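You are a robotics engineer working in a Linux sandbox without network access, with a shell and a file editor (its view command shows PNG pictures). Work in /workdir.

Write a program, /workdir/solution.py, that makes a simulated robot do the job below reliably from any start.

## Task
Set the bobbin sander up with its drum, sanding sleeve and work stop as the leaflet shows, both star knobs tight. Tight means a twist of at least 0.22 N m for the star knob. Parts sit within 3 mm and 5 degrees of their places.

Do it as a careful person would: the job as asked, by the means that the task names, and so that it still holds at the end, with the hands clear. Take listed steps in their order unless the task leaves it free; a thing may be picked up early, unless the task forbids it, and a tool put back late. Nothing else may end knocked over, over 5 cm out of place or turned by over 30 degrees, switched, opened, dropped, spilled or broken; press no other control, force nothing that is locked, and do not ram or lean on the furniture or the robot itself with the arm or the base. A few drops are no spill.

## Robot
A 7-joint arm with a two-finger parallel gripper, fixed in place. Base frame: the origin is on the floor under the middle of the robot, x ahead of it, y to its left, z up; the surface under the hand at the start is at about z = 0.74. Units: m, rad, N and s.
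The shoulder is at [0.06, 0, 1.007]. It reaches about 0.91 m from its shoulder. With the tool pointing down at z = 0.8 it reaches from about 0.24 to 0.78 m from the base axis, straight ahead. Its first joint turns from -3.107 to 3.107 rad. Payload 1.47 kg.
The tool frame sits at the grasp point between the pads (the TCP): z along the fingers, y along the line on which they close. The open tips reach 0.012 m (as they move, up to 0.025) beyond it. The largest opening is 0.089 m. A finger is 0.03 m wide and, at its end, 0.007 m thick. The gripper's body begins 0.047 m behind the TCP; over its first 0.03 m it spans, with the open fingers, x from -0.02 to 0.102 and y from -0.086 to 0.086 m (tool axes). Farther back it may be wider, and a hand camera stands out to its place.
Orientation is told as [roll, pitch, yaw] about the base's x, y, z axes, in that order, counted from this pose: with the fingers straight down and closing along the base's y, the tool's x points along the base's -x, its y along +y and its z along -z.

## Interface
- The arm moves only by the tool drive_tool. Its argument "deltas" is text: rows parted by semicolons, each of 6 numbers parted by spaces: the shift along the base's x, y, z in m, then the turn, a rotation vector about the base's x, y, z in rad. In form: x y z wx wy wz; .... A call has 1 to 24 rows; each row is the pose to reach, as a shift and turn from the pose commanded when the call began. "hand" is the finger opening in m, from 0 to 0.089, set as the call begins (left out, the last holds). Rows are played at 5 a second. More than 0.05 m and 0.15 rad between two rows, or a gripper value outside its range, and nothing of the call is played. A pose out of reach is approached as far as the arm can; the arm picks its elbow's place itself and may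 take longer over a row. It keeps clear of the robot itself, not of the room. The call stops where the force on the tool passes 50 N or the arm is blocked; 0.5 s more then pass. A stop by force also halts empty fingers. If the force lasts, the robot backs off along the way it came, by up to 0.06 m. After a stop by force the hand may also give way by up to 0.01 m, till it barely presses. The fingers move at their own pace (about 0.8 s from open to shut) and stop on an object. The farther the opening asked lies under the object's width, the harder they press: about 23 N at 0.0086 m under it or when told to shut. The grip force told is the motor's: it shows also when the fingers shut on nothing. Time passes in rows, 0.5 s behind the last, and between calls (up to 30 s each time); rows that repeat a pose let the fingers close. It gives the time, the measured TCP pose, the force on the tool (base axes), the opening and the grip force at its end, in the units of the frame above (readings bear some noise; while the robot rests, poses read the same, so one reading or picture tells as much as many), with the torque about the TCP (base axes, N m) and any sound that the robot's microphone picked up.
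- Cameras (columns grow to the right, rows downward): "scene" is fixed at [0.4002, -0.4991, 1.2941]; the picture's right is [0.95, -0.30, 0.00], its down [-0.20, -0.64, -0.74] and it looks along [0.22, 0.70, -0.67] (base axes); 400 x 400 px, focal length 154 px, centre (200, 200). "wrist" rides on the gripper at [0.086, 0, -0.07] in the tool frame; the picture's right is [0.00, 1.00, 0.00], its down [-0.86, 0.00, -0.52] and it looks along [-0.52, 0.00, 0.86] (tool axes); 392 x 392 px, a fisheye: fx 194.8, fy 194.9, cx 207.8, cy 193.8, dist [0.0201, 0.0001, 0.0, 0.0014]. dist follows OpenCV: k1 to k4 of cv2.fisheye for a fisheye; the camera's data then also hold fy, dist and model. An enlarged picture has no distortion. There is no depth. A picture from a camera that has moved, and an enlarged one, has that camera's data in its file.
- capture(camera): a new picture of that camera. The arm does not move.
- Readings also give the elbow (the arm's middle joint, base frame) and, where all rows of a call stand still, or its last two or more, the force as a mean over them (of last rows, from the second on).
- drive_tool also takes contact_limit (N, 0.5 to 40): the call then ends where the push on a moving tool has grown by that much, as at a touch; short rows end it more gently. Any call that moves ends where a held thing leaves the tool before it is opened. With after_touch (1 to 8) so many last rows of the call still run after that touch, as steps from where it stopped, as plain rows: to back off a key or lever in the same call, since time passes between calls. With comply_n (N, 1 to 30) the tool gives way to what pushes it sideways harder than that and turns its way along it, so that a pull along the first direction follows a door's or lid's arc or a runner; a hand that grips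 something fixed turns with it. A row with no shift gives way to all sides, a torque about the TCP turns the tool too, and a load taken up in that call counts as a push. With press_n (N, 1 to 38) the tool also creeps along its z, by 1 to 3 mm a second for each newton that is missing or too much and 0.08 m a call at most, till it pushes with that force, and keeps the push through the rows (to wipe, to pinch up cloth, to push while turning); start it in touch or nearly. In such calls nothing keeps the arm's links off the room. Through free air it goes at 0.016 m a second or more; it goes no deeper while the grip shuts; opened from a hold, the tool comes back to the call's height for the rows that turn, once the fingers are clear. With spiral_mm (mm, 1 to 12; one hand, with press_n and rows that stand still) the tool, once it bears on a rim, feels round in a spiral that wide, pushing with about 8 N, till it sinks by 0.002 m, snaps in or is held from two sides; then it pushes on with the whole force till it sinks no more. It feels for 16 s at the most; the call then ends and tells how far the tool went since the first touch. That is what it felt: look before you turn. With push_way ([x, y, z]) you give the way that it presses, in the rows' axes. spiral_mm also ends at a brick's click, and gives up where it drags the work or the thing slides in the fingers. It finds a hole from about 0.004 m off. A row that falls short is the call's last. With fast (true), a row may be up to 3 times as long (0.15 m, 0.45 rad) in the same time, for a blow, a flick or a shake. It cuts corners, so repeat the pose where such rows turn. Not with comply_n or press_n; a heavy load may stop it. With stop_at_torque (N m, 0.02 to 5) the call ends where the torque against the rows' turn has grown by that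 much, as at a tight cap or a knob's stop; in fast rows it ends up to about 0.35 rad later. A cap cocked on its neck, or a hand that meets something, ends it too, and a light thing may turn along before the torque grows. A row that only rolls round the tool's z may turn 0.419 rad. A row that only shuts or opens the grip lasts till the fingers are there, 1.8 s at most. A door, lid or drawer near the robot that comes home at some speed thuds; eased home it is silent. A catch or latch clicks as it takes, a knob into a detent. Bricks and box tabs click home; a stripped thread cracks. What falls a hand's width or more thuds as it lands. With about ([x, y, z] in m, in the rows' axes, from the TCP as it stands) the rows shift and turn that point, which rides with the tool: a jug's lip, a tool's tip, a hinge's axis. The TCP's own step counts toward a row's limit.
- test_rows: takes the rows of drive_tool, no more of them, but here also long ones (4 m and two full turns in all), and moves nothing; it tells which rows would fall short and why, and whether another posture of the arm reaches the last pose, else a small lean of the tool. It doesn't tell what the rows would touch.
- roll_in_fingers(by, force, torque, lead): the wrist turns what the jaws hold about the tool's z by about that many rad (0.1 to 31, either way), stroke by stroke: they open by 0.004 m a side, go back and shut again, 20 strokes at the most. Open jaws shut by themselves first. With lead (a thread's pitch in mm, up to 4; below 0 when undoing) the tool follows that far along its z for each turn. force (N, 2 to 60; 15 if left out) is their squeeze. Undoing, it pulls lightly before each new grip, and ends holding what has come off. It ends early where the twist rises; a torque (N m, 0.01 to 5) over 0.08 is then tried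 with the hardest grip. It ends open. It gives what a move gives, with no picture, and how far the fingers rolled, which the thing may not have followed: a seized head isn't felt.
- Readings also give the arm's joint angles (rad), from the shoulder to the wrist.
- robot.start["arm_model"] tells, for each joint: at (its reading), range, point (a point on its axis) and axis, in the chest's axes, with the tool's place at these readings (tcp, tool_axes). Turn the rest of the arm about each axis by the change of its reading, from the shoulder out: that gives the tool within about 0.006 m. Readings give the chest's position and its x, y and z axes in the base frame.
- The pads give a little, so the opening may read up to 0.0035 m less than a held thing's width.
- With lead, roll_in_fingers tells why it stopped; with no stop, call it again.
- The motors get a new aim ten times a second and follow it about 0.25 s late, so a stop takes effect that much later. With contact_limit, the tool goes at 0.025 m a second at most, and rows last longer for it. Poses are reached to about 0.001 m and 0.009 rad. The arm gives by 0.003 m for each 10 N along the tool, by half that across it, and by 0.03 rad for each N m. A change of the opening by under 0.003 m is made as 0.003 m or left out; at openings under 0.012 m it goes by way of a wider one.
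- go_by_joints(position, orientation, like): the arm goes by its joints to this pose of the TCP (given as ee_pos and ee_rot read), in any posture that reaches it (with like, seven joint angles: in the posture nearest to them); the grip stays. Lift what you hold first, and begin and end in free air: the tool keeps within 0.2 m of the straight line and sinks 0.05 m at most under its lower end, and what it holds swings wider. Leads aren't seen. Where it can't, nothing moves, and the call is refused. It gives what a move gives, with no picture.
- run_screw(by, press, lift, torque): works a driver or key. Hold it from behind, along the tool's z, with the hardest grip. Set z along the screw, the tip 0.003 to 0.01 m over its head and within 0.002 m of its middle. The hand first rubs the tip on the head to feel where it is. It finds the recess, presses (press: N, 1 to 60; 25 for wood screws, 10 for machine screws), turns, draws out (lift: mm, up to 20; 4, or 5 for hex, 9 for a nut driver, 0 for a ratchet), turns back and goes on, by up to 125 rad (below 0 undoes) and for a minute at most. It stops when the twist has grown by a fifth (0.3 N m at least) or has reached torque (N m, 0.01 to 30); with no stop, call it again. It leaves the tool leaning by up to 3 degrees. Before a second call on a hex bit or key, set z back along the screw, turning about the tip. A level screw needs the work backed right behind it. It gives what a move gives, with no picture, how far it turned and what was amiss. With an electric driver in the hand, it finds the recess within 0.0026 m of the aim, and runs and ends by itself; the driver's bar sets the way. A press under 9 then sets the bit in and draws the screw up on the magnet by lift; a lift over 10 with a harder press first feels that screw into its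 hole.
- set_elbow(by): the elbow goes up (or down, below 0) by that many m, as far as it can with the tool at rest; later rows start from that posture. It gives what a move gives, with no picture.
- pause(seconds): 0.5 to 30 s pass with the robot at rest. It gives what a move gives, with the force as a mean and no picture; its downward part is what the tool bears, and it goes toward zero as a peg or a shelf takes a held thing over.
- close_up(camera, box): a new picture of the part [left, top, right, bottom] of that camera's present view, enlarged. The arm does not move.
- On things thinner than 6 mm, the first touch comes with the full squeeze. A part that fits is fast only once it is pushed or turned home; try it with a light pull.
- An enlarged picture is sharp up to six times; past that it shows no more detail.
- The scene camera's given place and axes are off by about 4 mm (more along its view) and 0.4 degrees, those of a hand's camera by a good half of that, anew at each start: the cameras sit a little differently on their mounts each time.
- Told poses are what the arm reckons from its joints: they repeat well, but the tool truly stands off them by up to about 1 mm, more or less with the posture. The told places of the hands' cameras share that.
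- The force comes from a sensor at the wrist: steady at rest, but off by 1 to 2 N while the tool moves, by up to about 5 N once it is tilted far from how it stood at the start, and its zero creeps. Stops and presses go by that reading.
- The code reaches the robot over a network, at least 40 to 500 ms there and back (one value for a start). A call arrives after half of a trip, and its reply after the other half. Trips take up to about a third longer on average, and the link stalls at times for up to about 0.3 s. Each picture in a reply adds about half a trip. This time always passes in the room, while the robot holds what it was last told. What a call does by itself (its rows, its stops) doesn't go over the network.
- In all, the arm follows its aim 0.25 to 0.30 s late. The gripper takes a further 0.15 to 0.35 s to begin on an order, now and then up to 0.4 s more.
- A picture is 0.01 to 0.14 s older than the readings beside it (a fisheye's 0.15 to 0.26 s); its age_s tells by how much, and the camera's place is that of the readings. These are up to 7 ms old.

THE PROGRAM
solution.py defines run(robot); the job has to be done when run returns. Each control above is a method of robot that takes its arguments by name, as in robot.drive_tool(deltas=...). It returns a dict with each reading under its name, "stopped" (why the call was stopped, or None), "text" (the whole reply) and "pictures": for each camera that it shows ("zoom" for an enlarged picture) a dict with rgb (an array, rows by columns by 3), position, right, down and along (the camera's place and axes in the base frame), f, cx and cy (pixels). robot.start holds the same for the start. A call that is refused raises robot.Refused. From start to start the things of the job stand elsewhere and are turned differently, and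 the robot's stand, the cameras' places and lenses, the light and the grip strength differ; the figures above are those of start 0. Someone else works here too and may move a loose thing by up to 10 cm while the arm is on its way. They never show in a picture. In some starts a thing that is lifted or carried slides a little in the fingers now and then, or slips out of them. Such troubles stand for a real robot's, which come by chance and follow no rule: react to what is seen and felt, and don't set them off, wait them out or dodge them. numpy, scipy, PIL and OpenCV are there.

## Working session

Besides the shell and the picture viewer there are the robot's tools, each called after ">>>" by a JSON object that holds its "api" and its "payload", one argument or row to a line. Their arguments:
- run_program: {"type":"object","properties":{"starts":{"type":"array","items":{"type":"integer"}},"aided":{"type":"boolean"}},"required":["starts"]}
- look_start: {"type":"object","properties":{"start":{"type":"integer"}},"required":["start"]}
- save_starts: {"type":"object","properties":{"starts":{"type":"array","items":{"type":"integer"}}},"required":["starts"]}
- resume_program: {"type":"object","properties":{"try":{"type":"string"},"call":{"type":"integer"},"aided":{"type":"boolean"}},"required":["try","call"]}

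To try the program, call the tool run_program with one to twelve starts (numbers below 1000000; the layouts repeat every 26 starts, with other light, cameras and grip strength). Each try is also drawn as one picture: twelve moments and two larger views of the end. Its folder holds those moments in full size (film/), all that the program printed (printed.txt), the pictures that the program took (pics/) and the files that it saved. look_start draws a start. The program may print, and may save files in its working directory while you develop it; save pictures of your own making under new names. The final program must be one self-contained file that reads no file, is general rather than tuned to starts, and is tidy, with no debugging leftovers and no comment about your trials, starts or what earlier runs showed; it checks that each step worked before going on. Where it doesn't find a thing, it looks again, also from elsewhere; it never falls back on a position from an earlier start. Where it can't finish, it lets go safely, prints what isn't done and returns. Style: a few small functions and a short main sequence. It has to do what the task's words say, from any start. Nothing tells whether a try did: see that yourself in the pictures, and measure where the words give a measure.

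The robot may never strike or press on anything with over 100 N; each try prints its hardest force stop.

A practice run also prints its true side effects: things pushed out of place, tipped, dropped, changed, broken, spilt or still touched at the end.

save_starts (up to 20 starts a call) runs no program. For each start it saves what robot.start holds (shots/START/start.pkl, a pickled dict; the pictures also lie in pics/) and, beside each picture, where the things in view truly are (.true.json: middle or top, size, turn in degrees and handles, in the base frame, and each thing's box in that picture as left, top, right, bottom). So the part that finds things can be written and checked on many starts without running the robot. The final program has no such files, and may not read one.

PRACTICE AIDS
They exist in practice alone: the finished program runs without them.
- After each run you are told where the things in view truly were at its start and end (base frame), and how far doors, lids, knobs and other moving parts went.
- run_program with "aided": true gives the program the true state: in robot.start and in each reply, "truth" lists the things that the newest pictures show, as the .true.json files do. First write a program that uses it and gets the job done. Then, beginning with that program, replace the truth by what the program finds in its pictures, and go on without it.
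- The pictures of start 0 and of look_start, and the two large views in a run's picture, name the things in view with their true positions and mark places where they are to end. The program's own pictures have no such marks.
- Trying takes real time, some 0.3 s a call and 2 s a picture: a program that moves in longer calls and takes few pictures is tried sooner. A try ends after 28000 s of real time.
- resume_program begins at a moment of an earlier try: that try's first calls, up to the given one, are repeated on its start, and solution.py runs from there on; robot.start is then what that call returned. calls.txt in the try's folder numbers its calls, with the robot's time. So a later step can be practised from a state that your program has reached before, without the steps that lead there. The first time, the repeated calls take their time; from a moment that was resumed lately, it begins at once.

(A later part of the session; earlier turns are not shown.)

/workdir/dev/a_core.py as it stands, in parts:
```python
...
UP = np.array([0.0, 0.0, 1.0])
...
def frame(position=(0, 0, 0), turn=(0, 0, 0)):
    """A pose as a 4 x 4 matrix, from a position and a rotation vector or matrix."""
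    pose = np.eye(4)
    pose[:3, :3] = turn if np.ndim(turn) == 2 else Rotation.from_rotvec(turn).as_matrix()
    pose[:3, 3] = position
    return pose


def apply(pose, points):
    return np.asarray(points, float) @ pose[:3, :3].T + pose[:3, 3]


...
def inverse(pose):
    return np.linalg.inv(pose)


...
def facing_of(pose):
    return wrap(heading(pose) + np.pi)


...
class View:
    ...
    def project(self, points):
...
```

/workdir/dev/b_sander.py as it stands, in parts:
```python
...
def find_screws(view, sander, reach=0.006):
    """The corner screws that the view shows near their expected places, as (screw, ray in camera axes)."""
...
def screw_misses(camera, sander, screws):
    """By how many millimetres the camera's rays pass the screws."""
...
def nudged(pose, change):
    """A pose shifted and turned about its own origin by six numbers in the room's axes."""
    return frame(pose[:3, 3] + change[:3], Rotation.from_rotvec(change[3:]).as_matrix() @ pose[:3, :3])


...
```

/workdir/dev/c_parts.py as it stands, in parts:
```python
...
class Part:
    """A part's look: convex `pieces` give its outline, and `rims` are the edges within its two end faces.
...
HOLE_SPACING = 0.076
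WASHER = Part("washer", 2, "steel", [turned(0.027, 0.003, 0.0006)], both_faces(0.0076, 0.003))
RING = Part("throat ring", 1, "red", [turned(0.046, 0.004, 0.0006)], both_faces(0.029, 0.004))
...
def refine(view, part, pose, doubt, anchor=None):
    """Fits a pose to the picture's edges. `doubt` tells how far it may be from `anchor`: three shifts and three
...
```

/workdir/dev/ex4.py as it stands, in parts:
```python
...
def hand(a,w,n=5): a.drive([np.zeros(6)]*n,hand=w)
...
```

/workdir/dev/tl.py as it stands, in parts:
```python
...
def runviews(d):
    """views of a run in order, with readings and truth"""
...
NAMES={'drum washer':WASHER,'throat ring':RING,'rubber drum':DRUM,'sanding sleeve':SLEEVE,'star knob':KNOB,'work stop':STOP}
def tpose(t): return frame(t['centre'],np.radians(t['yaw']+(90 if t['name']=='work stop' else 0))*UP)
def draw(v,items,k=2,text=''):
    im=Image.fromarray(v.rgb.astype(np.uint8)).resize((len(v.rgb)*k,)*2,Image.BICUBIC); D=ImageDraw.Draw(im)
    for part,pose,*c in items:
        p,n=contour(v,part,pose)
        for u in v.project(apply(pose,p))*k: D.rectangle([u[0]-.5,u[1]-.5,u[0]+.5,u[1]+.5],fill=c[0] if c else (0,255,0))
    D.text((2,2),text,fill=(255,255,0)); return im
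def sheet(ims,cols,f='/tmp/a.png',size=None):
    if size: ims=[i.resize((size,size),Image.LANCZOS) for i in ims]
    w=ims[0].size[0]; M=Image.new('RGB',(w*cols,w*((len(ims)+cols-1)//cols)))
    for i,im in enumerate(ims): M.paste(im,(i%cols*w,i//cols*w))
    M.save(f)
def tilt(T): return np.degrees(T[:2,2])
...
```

```bash
cd /workdir; cat > /tmp/zf.py <<'E'
exec(open('/workdir/dev/tl.py').read())
vs,d=runviews('/workdir/runs/007_start0'); ims=[]
for k,v in vs.items():
    if 'zoom' not in v.file or np.linalg.norm(v.eye-[0.4,-0.5,1.29])<0.05: continue
    tr=[t for t in (vs[k-1].truth or []) if t['name'] in NAMES]
    if not tr: continue
    t=min(tr,key=lambda t:np.linalg.norm(v.project(np.array(t['centre']))-len(v.rgb)/2))
    part=NAMES[t['name']]; T=tpose(t)
    P,q=refine(v,part,T,np.array([.003,.003,.003,.02,.02,.1 if part.period else 1e-4]))
    print(k,t['name'],t['centre'],(P[:3,3]-T[:3,3])*1000,tilt(P),round(q,2),v.rgb.shape)
    if part is WASHER and len(ims)<6: ims.append(draw(v,[(part,P)],k=1,text=str(k))); ims.append(Image.fromarray(v.rgb.astype(np.uint8)))
sheet(ims,3,size=500)
E
python3 /tmp/zf.py
```

```text
23 drum washer [0.473, 0.403, 0.765] [-0.56 -2.17 -4.16] [-0.14 -0.3 ] 0.69 (392, 392, 3)
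29 drum washer [0.473, 0.403, 0.765] [-0.84 -2.07 -3.1 ] [-0.17 -0.13] 0.77 (392, 392, 3)
33 drum washer [0.473, 0.403, 0.765] [-0.81 -1.96 -3.  ] [-0.28 -0.14] 0.75 (392, 392, 3)
48 drum washer [0.553, 0.11, 0.879] [-1.07 -1.06 -0.43] [0.06 0.19] 0.94 (392, 392, 3)
56 drum washer [0.555, 0.11, 0.753] [-1.57 -0.63 -8.58] [-0.32 -0.08] 0.92 (392, 392, 3)
63 throat ring [0.578, 0.384, 0.766] [-0.9  -1.64 -0.39] [-0.18  0.1 ] 0.94 (392, 392, 3)
74 throat ring [0.578, 0.384, 0.766] [-0.76 -1.64 -0.26] [-0.22  0.39] 0.93 (392, 392, 3)
77 throat ring [0.575, 0.383, 0.766] [-0.53 -1.61  0.16] [-0.06  0.29] 0.91 (392, 392, 3)Traceback (most recent call last):
  File "/tmp/zf.py", line 5, in <module>
    tr=[t for t in (vs[k-1].truth or []) if t['name'] in NAMES]
                    ~~^^^^^
KeyError: 92
```

View /tmp/a.png

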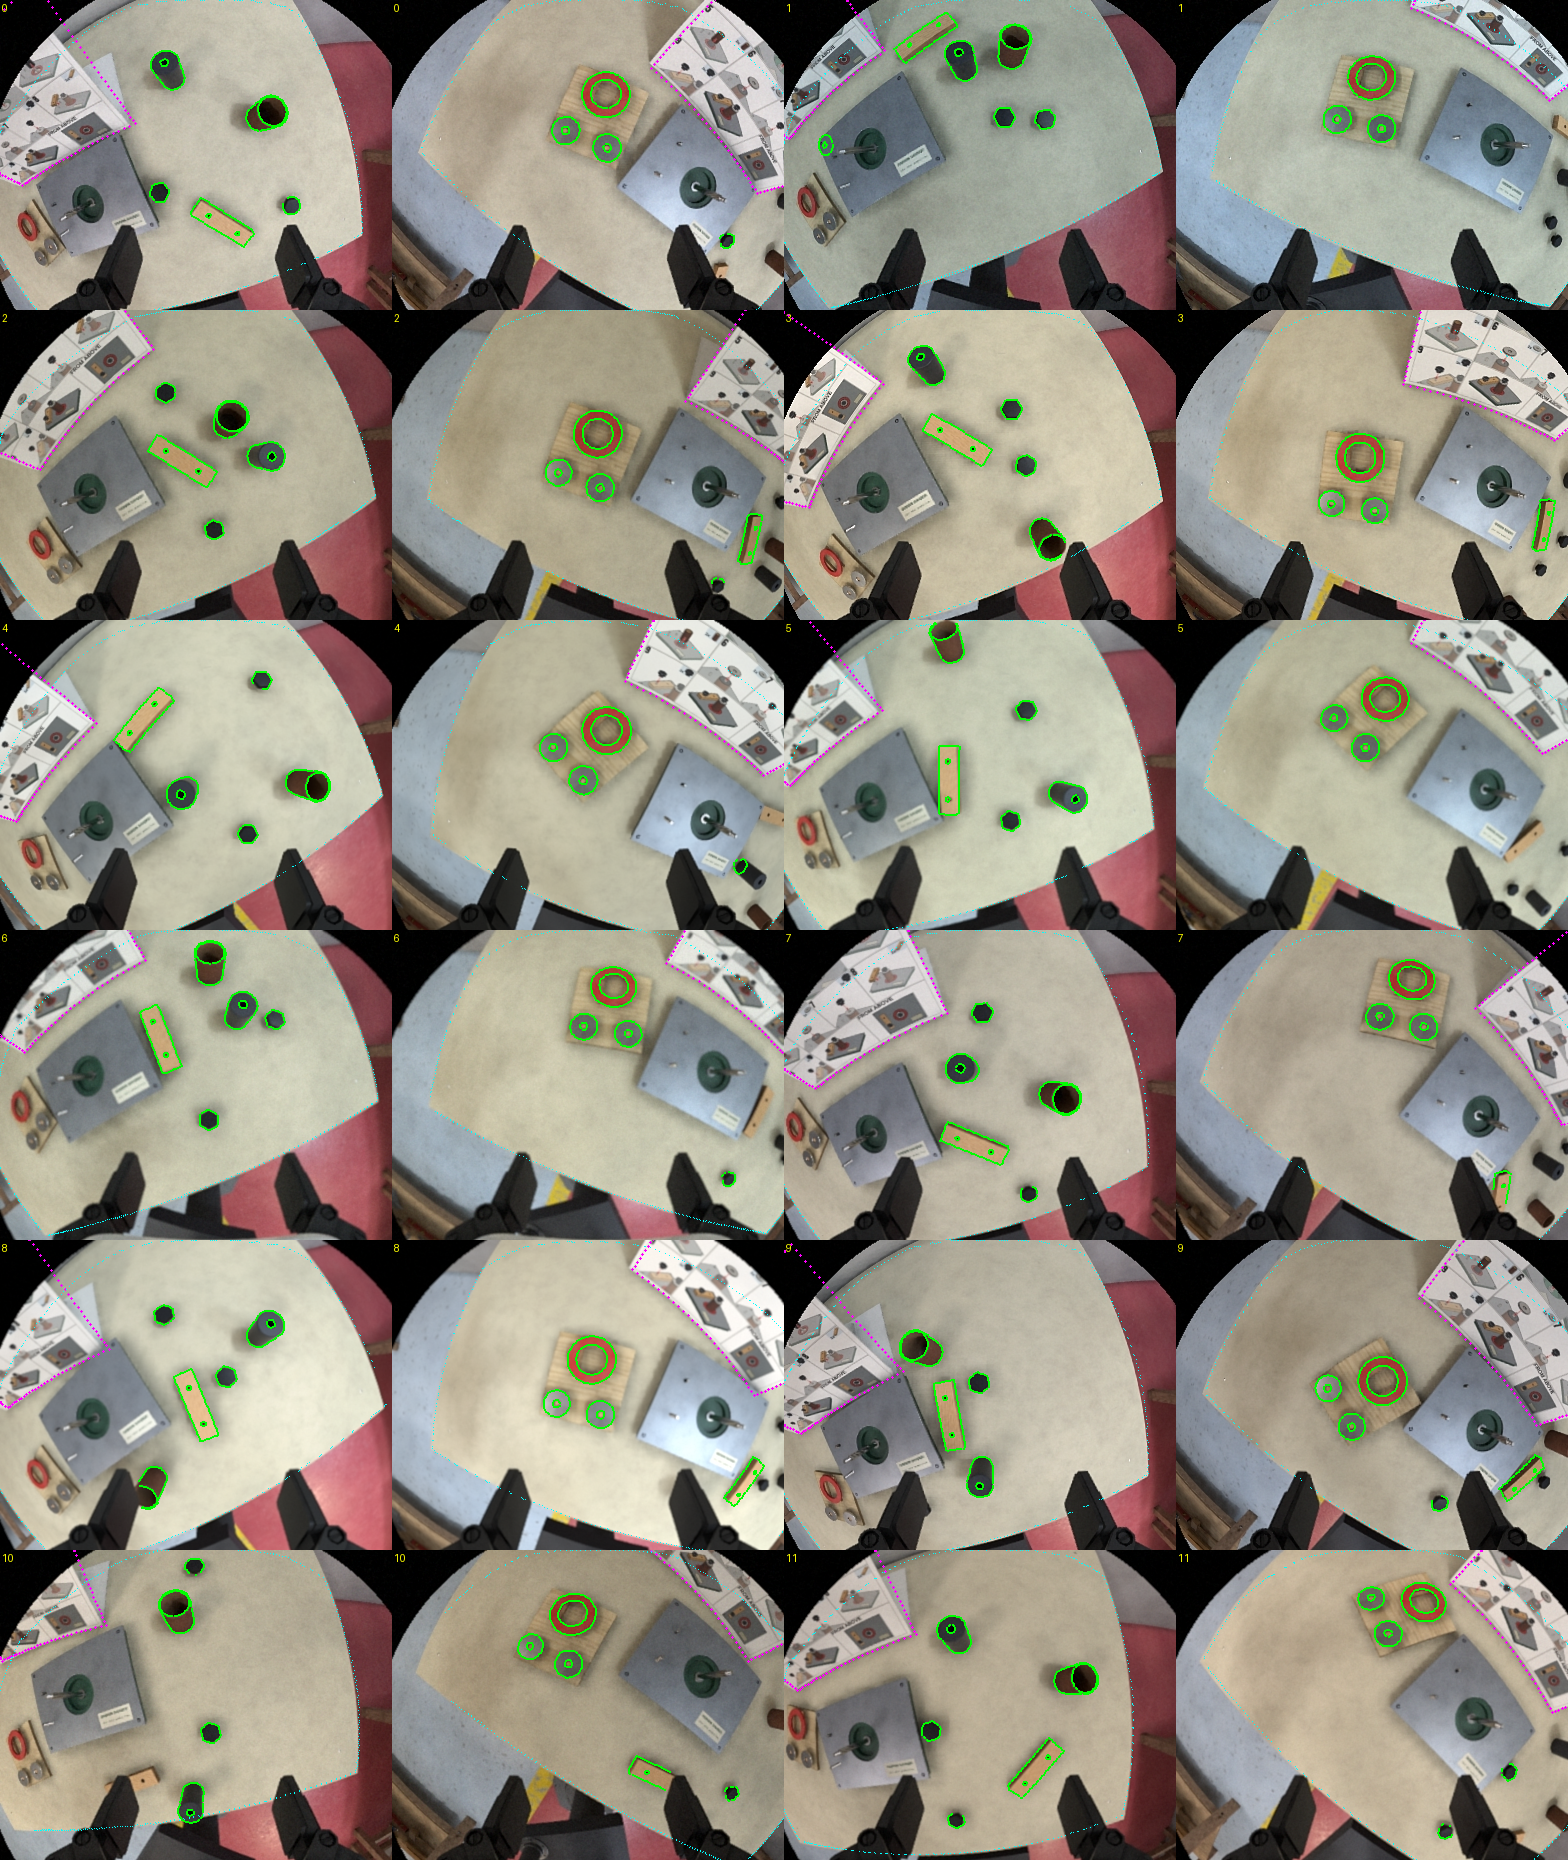

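```bash
cd /workdir; sed -i 's/(vs\[k-1\].truth or \[\])/(vs[max(j for j in vs if j<k and "wrist" in vs[j].file)].truth or [])/' /tmp/zf.py; python3 /tmp/zf.py; python3 - <<'E'
exec(open('/workdir/dev/tl.py').read())
vs,d=runviews('/workdir/runs/007_start0'); print([(k,os.path.basename(v.file)) for k,v in list(vs.items())[:8]], d['mount'][:3,3]*1000,Rotation.from_matrix(d['mount'][:3,:3]).as_rotvec()*1000,d['S'][:3,3]*1000)
for k,v in vs.items():
    if 'wrist' not in v.file: continue
    sc=find_screws(v,d['S'],0.006)
    if len(sc)<3: continue
    f=least_squares(lambda x:screw_misses(v.pose,nudged(d['S'],np.r_[x[:3],0,0,x[3]]),sc),np.zeros(4),x_scale=.001)
    print(k,len(sc),v.hand[:3,3],round(np.arccos(-v.hand[2,2]),2),f.x*1000,round(np.std(f.fun),2))
E
```

```text
23 drum washer [0.473, 0.403, 0.765] [-0.56 -2.17 -4.16] [-0.14 -0.3 ] 0.69 (392, 392, 3)
29 drum washer [0.473, 0.403, 0.765] [-0.84 -2.07 -3.1 ] [-0.17 -0.13] 0.77 (392, 392, 3)
33 drum washer [0.473, 0.403, 0.765] [-0.81 -1.96 -3.  ] [-0.28 -0.14] 0.75 (392, 392, 3)
48 drum washer [0.553, 0.11, 0.879] [-1.07 -1.06 -0.43] [0.06 0.19] 0.94 (392, 392, 3)
56 drum washer [0.555, 0.11, 0.753] [-1.57 -0.63 -8.58] [-0.32 -0.08] 0.92 (392, 392, 3)
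63 throat ring [0.578, 0.384, 0.766] [-0.9  -1.64 -0.39] [-0.18  0.1 ] 0.94 (392, 392, 3)
74 throat ring [0.578, 0.384, 0.766] [-0.76 -1.64 -0.26] [-0.22  0.39] 0.93 (392, 392, 3)
77 throat ring [0.575, 0.383, 0.766] [-0.53 -1.61  0.16] [-0.06  0.29] 0.91 (392, 392, 3)
93 throat ring [0.553, 0.11, 0.885] [-0.78 -0.85 -0.58] [-0.13  0.38] 0.87 (392, 392, 3)
101 throat ring [0.552, 0.11, 0.78] [-0.65 -1.33 -0.25] [-0.63  0.76] 0.79 (392, 392, 3)
106 throat ring [0.552, 0.109, 0.77] [ 0.16 -0.4   1.54] [ 1.08 -0.11] 0.6 (392, 392, 3)
112 throat ring [0.552, 0.109, 0.768] [1.21 1.09 4.16] [ 0.75 -0.48] 0.58 (392, 392, 3)
119 rubber drum [0.727, -0.179, 0.785] [-0.63 -0.24  0.55] [-0.1  -0.02] 0.92 (392, 392, 3)
129 rubber drum [0.727, -0.179, 0.785] [-0.55 -0.32  0.75] [-0.03  0.03] 0.94 (392, 392, 3)
133 rubber drum [0.727, -0.179, 0.785] [-3.57  0.52 -1.32] [ 0.86 -0.24] 0.77 (392, 392, 3)
148 rubber drum [0.554, 0.109, 0.92] [-2.79 -1.21 -0.8 ] [1.14 0.16] 0.79 (392, 392, 3)
156 rubber drum [0.554, 0.11, 0.801] [ 0.39 -0.62  0.47] [-0.66 -0.1 ] 0.78 (392, 392, 3)
163 sanding sleeve [0.584, -0.315, 0.785] [-0.5   0.14 -0.48] [-0.25  0.17] 0.96 (392, 392, 3)
173 sanding sleeve [0.584, -0.315, 0.785] [-0.61 -0.07 -0.04] [-0.19  0.18] 0.82 (392, 392, 3)
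176 sanding sleeve [0.584, -0.315, 0.785] [-1.35  0.02 -0.55] [-0.18  0.01] 0.81 (392, 392, 3)
192 sanding sleeve [0.554, 0.109, 0.918] [-0.34 -0.67  1.04] [ 0.19 -0.12] 0.81 (392, 392, 3)
199 sanding sleeve [0.556, 0.11, 0.813] [-0.96 -0.13 -0.52] [-1.25 -0.74] 0.96 (392, 392, 3)
206 drum washer [0.495, 0.317, 0.765] [-1.51 -1.2  -3.91] [0.26 0.09] 0.72 (392, 392, 3)
216 drum washer [0.495, 0.317, 0.765] [-0.82 -0.87 -1.22] [-0.63  0.26] 0.82 (392, 392, 3)
219 drum washer [0.494, 0.317, 0.765] [-0.64 -1.05 -1.4 ] [-0.57  0.05] 0.78 (392, 392, 3)
233 drum washer [0.553, 0.109, 0.88] [-0.95 -0.6  -0.3 ] [0.33 0.18] 0.93 (392, 392, 3)
241 drum washer [0.552, 0.109, 0.86] [-1.19 -0.66 -1.77] [0.11 0.21] 0.81 (392, 392, 3)
247 star knob [0.384, -0.321, 0.753] [ 0.44 -0.76  1.71] [-0.04  0.17] 0.81 (392, 392, 3)
257 star knob [0.384, -0.321, 0.753] [ 0.36 -0.68  1.74] [ 0.13 -0.16] 0.84 (392, 392, 3)
260 star knob [0.384, -0.321, 0.754] [ 0.46 -1.02  0.71] [ 0.35 -0.12] 0.98 (392, 392, 3)
274 star knob [0.555, 0.11, 0.89] [ 0.9  -0.33  1.69] [-0.1   0.09] 0.98 (392, 392, 3)
[(2, '002_wrist.png'), (5, '005_wrist.png'), (7, '007_wrist.png'), (10, '010_wrist.png'), (14, '014_wrist.png'), (16, '016_wrist.png'), (22, '022_wrist.png'), (23, '023_zoom.png')] [-0.7   0.47 -2.97] [-1.72  1.33  1.19] [554.85 109.95 765.77]
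2 4 [0.45 0.14 1.1 ] 0.3 [-0.03  0.01  0.24 -0.61] 0.28
5 4 [0.55 0.11 0.95] 0.0 [ 0.07  0.01 -0.09  0.56] 0.18
7 4 [0.55 0.11 0.96] 0.0 [0.1  0.09 0.11 0.6 ] 0.31
10 4 [0.55 0.11 0.95] 0.01 [-0.18 -0.    0.1  -0.47] 0.15
14 4 [0.55 0.11 0.96] 0.0 [-0.06 -0.11  0.06  0.48] 0.17
16 4 [0.55 0.11 0.95] 0.01 [ 0.05  0.08 -0.08 -0.56] 0.14
47 3 [0.55 0.11 0.9 ] 0.7 [-0.24 -0.62  0.14  1.08] 0.07
91 3 [0.54 0.15 0.91] 0.7 [-0.11 -0.57  0.41  1.06] 0.09
110 3 [0.54 0.14 0.93] 0.69 [-0.43 -0.33  0.25  1.21] 0.06
147 4 [0.56 0.11 0.96] 0.0 [ 0.11 -0.43 -0.27  0.4 ] 0.15
155 3 [0.55 0.11 0.92] 0.0 [ 0.23 -0.43 -0.09  1.36] 0.04
191 3 [0.56 0.11 0.96] 0.0 [ 0.3  -0.22  0.04  1.16] 0.08
198 4 [0.55 0.11 0.97] 0.01 [-0.2  -0.08 -0.23  0.48] 0.26
232 3 [0.55 0.11 0.9 ] 0.69 [-0.37 -0.72 -0.11  0.86] 0.05
273 4 [0.55 0.11 0.91] 0.0 [ 0.13 -0.17  0.4   0.75] 0.13
278 4 [0.55 0.11 0.9 ] 0.01 [ 0.18 -0.2   0.11 -0.02] 0.08
281 3 [0.55 0.11 0.9 ] 0.01 [-0.08  0.33  0.28 -0.13] 0.05
284 3 [0.56 0.11 0.89] 0.01 [ 0.01  0.32  0.2  -0.57] 0.09
287 4 [0.56 0.11 0.89] 0.02 [ 0.1  -0.31  0.13  0.41] 0.11
289 4 [0.56 0.11 0.89] 0.02 [ 0.24 -0.53 -0.06  1.11] 0.06
292 4 [0.56 0.11 0.89] 0.02 [ 0.09 -0.23  0.3   0.42] 0.07
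```

View /tmp/a.png

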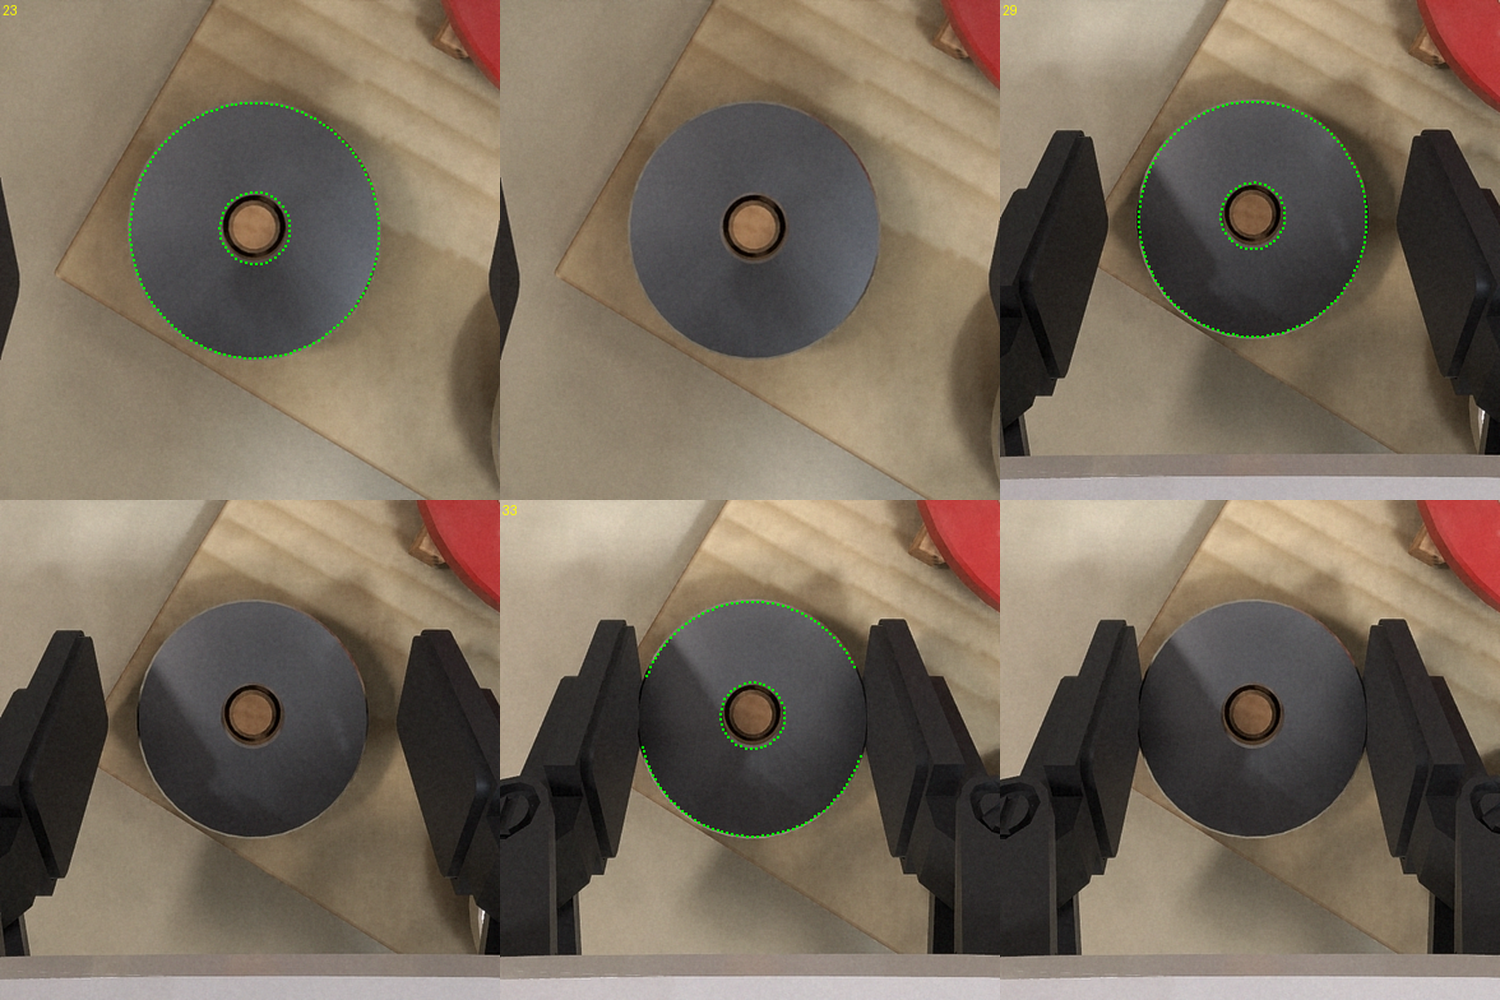

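```bash
cd /workdir; sed -i 's/\[turned(0.027, 0.003, 0.0006)\], both_faces(0.0076, 0.003)/[turned(0.0265, 0.003, 0.0)], both_faces(0.0075, 0.003)/' dev/c_parts.py; sed -i 's/if part is WASHER and len(ims)<6: .*/if k in (129,133,148,192,274,101): ims.append(draw(v,[(part,T,(255,0,0)),(part,P)],k=2,text=str(k)))/; s/size=500/size=520/' /tmp/zf.py; python3 /tmp/zf.py | grep washer
```

```text
23 drum washer [0.473, 0.403, 0.765] [-0.42 -1.92 -1.55] [ 0.02 -0.11] 0.7 (392, 392, 3)
29 drum washer [0.473, 0.403, 0.765] [-0.64 -1.84 -1.32] [-0.22 -0.15] 0.78 (392, 392, 3)
33 drum washer [0.473, 0.403, 0.765] [-0.6  -1.72 -1.22] [-0.28 -0.17] 0.77 (392, 392, 3)
48 drum washer [0.553, 0.11, 0.879] [-0.76 -0.96  1.4 ] [-0.11  0.09] 0.93 (392, 392, 3)
56 drum washer [0.555, 0.11, 0.753] [-1.3  -0.56 -3.23] [-0.2  -0.05] 0.92 (392, 392, 3)
206 drum washer [0.495, 0.317, 0.765] [-1.23 -1.04 -1.24] [0.34 0.09] 0.73 (392, 392, 3)
216 drum washer [0.495, 0.317, 0.765] [-0.59 -0.7   0.51] [-0.65  0.14] 0.81 (392, 392, 3)
219 drum washer [0.494, 0.317, 0.765] [-0.43 -0.88  0.31] [-0.52 -0.02] 0.79 (392, 392, 3)
233 drum washer [0.553, 0.109, 0.88] [-0.62 -0.5   1.5 ] [0.18 0.13] 0.93 (392, 392, 3)
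241 drum washer [0.552, 0.109, 0.86] [-0.84 -0.55  0.71] [0.21 0.2 ] 0.82 (392, 392, 3)
```

View /tmp/a.png

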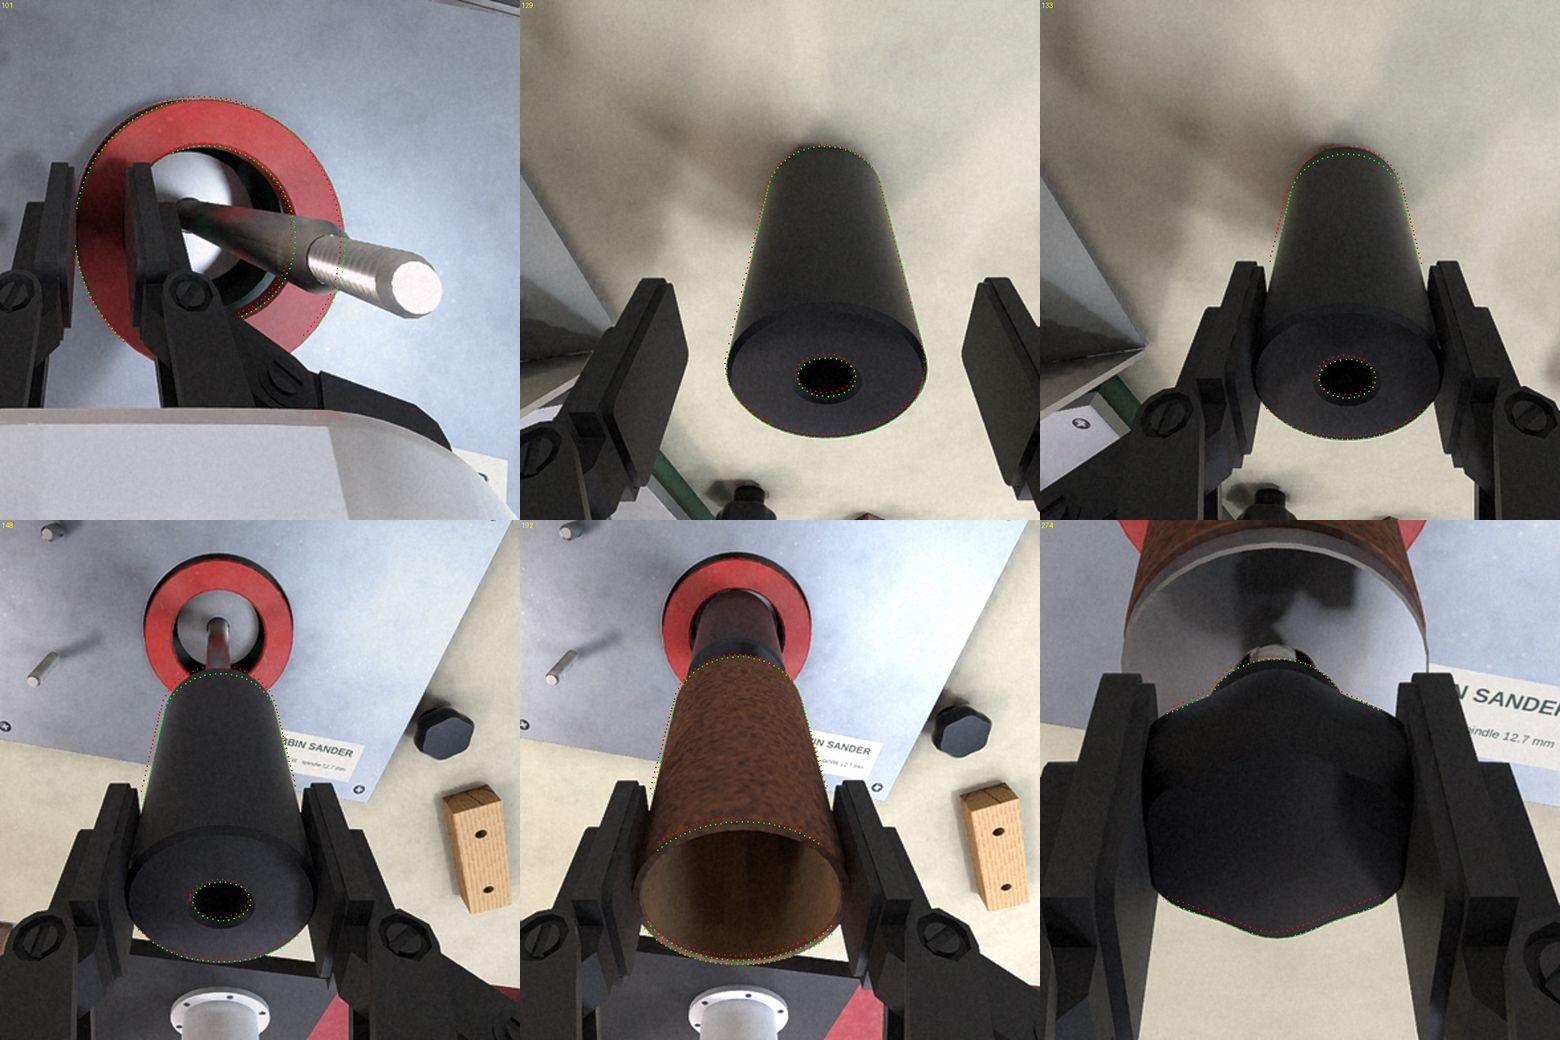

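```bash
cd /workdir; cat > /tmp/sq.py <<'E'
exec(open('/workdir/dev/tl.py').read())
vs,d=runviews('/workdir/runs/007_start0')
for k,part0 in ((133,DRUM),(148,DRUM),(176,SLEEVE),(192,SLEEVE)):
    v=vs[k]; tr=[t for t in vs[max(j for j in vs if j<k and "wrist" in vs[j].file)].truth if NAMES.get(t['name']) is part0]
    T=frame(tr[0]['centre'],facing_of(v.hand)*UP); print(k,v.width,tr[0]['size'],tr[0]['tilt'])
    for sy in (1,.98,.96,.94,.92):
      for sx in (1,1/sy):
        sc=np.array([sx,sy,1]); part=Part('',1,'',[p*sc for p in part0.pieces],[p*sc for p in part0.rims])
        P,q=refine(v,part,T,np.array([.003,.003,.003,.02,.02,1e-4])); print('   ',sy,round(sx,2),apply(inverse(T),P[:3,3])*1000,apply(inverse(T),apply(P,[0,0,-.045]))*1000,round(q,2))
E
python3 /tmp/sq.py; grep -n "'hand'" runs/007_start0/log.txt | cut -c1-60,150-220
```

```text
133 0.0456 [0.048, 0.048, 0.09] 0
    1 1 [-3.32 -0.38 -1.16] [ -3.95  -0.32 -46.16] 0.77
    1 1.0 [-3.32 -0.38 -1.16] [ -3.95  -0.32 -46.16] 0.77
    0.98 1 [-1.43 -0.37 -0.05] [ -1.53  -0.31 -45.05] 0.81
    0.98 1.02 [-1.72 -0.39 -0.47] [ -1.59  -0.34 -45.47] 0.92
    0.96 1 [-0.41 -0.42  0.67] [ -0.4   -0.44 -44.33] 0.94
    0.96 1.04 [-1.42 -0.44 -0.36] [ -1.38  -0.49 -45.36] 0.96
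    0.94 1 [ 0.42 -0.43  1.33] [  0.24  -0.5  -43.67] 0.99
    0.94 1.06 [-0.46 -0.47  0.14] [ -0.62  -0.57 -44.86] 0.83
    0.92 1 [ 1.49 -0.46  2.08] [  1.24  -0.57 -42.92] 0.9
    0.92 1.09 [ 0.97 -0.47  0.87] [  1.11  -0.56 -44.13] 0.69
148 0.0456 [0.048, 0.048, 0.09] 1
    1 1 [-3.12 -0.58 -0.87] [ -4.05  -0.54 -45.86] 0.79
    1 1.0 [-3.12 -0.58 -0.87] [ -4.05  -0.54 -45.86] 0.79
    0.98 1 [-1.36 -0.5   0.15] [ -1.84  -0.45 -44.85] 0.92
    0.98 1.02 [-1.79 -0.51 -0.3 ] [ -2.11  -0.48 -45.3 ] 0.98
    0.96 1 [-0.45 -0.48  0.85] [ -0.91  -0.47 -44.15] 0.99
    0.96 1.04 [-1.38 -0.48 -0.06] [ -1.85  -0.47 -45.06] 0.99
    0.94 1 [ 0.5  -0.46  1.61] [ -0.19  -0.45 -43.38] 1.0
    0.94 1.06 [ 0.26 -0.47  0.65] [  0.22  -0.48 -44.35] 0.8
    0.92 1 [ 1.82 -0.42  2.46] [  1.18  -0.41 -42.54] 0.87
    0.92 1.09 [ 1.72 -0.43  1.47] [  1.76  -0.46 -43.53] 0.7
176 0.0527 [0.054, 0.054, 0.09] 0
    1 1 [-1.17 -0.68 -0.55] [ -1.04  -0.6  -45.55] 0.81
    1 1.0 [-1.17 -0.68 -0.55] [ -1.04  -0.6  -45.55] 0.81
    0.98 1 [-0.46 -0.65  0.03] [ -0.28  -0.58 -44.97] 0.81
    0.98 1.02 [-1.14 -0.63 -0.53] [ -0.76  -0.57 -45.53] 0.81
    0.96 1 [ 1.08 -0.62  2.38] [  0.83  -0.56 -42.62] 0.75
    0.96 1.04 [-0.24 -0.59  0.87] [  0.18  -0.52 -44.12] 0.63
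    0.94 1 [ 2.02 -0.58  2.86] [  2.06  -0.52 -42.14] 0.65
    0.94 1.06 [ 1.69 -0.57  1.68] [  3.18  -0.51 -43.29] 0.62
    0.92 1 [ 3.58 -0.49  3.64] [  4.15  -0.4  -41.36] 0.6
    0.92 1.09 [ 2.48 -0.56  1.95] [  4.6  -0.5 -43. ] 0.57
192 0.0524 [0.054, 0.054, 0.09] 1
    1 1 [-0.38 -0.61  1.1 ] [ -0.53  -0.42 -43.89] 0.78
    1 1.0 [-0.38 -0.61  1.1 ] [ -0.53  -0.42 -43.89] 0.78
    0.98 1 [ 0.23 -0.55  1.55] [  0.19  -0.4  -43.45] 0.88
    0.98 1.02 [-0.44 -0.54  0.91] [ -0.34  -0.39 -44.08] 0.87
    0.96 1 [ 1.04 -0.53  2.14] [  0.99  -0.42 -42.86] 0.87
    0.96 1.04 [ 0.92 -0.5   1.5 ] [  1.73  -0.42 -43.49] 0.76
    0.94 1 [ 2.94 -0.48  3.28] [  3.41  -0.38 -41.72] 0.77
    0.94 1.06 [ 2.2  -0.45  2.  ] [  3.58  -0.45 -42.98] 0.68
    0.92 1 [ 4.53 -0.45  4.25] [  5.39  -0.39 -40.74] 0.74
    0.92 1.09 [ 3.64 -0.44  2.52] [  4.14  -0.42 -42.48] 0.63
18:  #17 drive_tool {'hand': 0.07, 'n': 5} t=31.2 p=[0.4701,01 g=0.0 mean force: [0.13, -0.25, 0.14]
28:  #25 drive_tool {'hand': 0.045, 'n': 8} t=40.1 p=[0.47066 g=22.4 mean force: [-0.06, -0.08, -0.02]
49:  #44 drive_tool {'hand': 0.06, 'n': 5} t=59.2 p=[0.552, 5 g=0.0 mean force: [0.02, -0.23, -0.08]
58:  #51 drive_tool {'hand': 0.035, 'n': 5} t=67.7 p=[0.5489.0344 g=0.0 mean force: [-0.04, -0.21, 0.38]
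72:  #63 drive_tool {'hand': 0.008000000000000002, 'n': 8} t1, -0.02] w=0.0177 g=17.8 mean force: [-0.07, -0.18, 0.21]
106:  #91 drive_tool {'hand': 0.026, 'n': 5} t=108.9 p=[0.53264 g=0.1 mean force: [0.12, -0.03, 0.17]
115:  #98 drive_tool {'hand': 0.08, 'n': 5} t=120.8 p=[0.727797 g=0.1 mean force: [0.15, -0.02, 0.07]
129:  #110 drive_tool {'hand': 0.039, 'n': 8} t=133.8 p=[0.7.0456 g=13.7 mean force: [0.12, -0.05, 0.22]
152:  #130 drive_tool {'hand': 0.07, 'n': 5} t=156.5 p=[0.55g=0.0 mean force: [0.26, -0.34, 0.33]
161:  #137 drive_tool {'hand': 0.08, 'n': 5} t=165.6 p=[0.58803 g=0.0 mean force: [0.19, 0.0, 0.32]
175:  #149 drive_tool {'hand': 0.045, 'n': 8} t=178.2 p=[0.5=0.0527 g=17.8 mean force: [0.14, -0.03, 0.2]
198:  #169 drive_tool {'hand': 0.07, 'n': 5} t=199.5 p=[0.55.0698 g=0.1 mean force: [-0.18, -0.38, 0.12]
207:  #176 drive_tool {'hand': 0.07, 'n': 5} t=207.3 p=[0.490698 g=0.1 mean force: [0.16, -0.21, 0.28]
221:  #188 drive_tool {'hand': 0.045, 'n': 8} t=219.8 p=[0.40527 g=18.7 mean force: [0.25, -0.52, 0.46]
242:  #207 drive_tool {'hand': 0.06, 'n': 5} t=237.5 p=[0.550.0601 g=0.0 mean force: [0.03, -0.43, 0.28]
251:  #214 drive_tool {'hand': 0.06, 'n': 5} t=246.5 p=[0.380601 g=0.1 mean force: [0.12, -0.5, 0.42]
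265:  #226 drive_tool {'hand': 0.026000000000000002, 'n': 8} -0.03, -0.01] w=0.0347 g=19.7 mean force: [-0.23, -0.51, 0.21]
```

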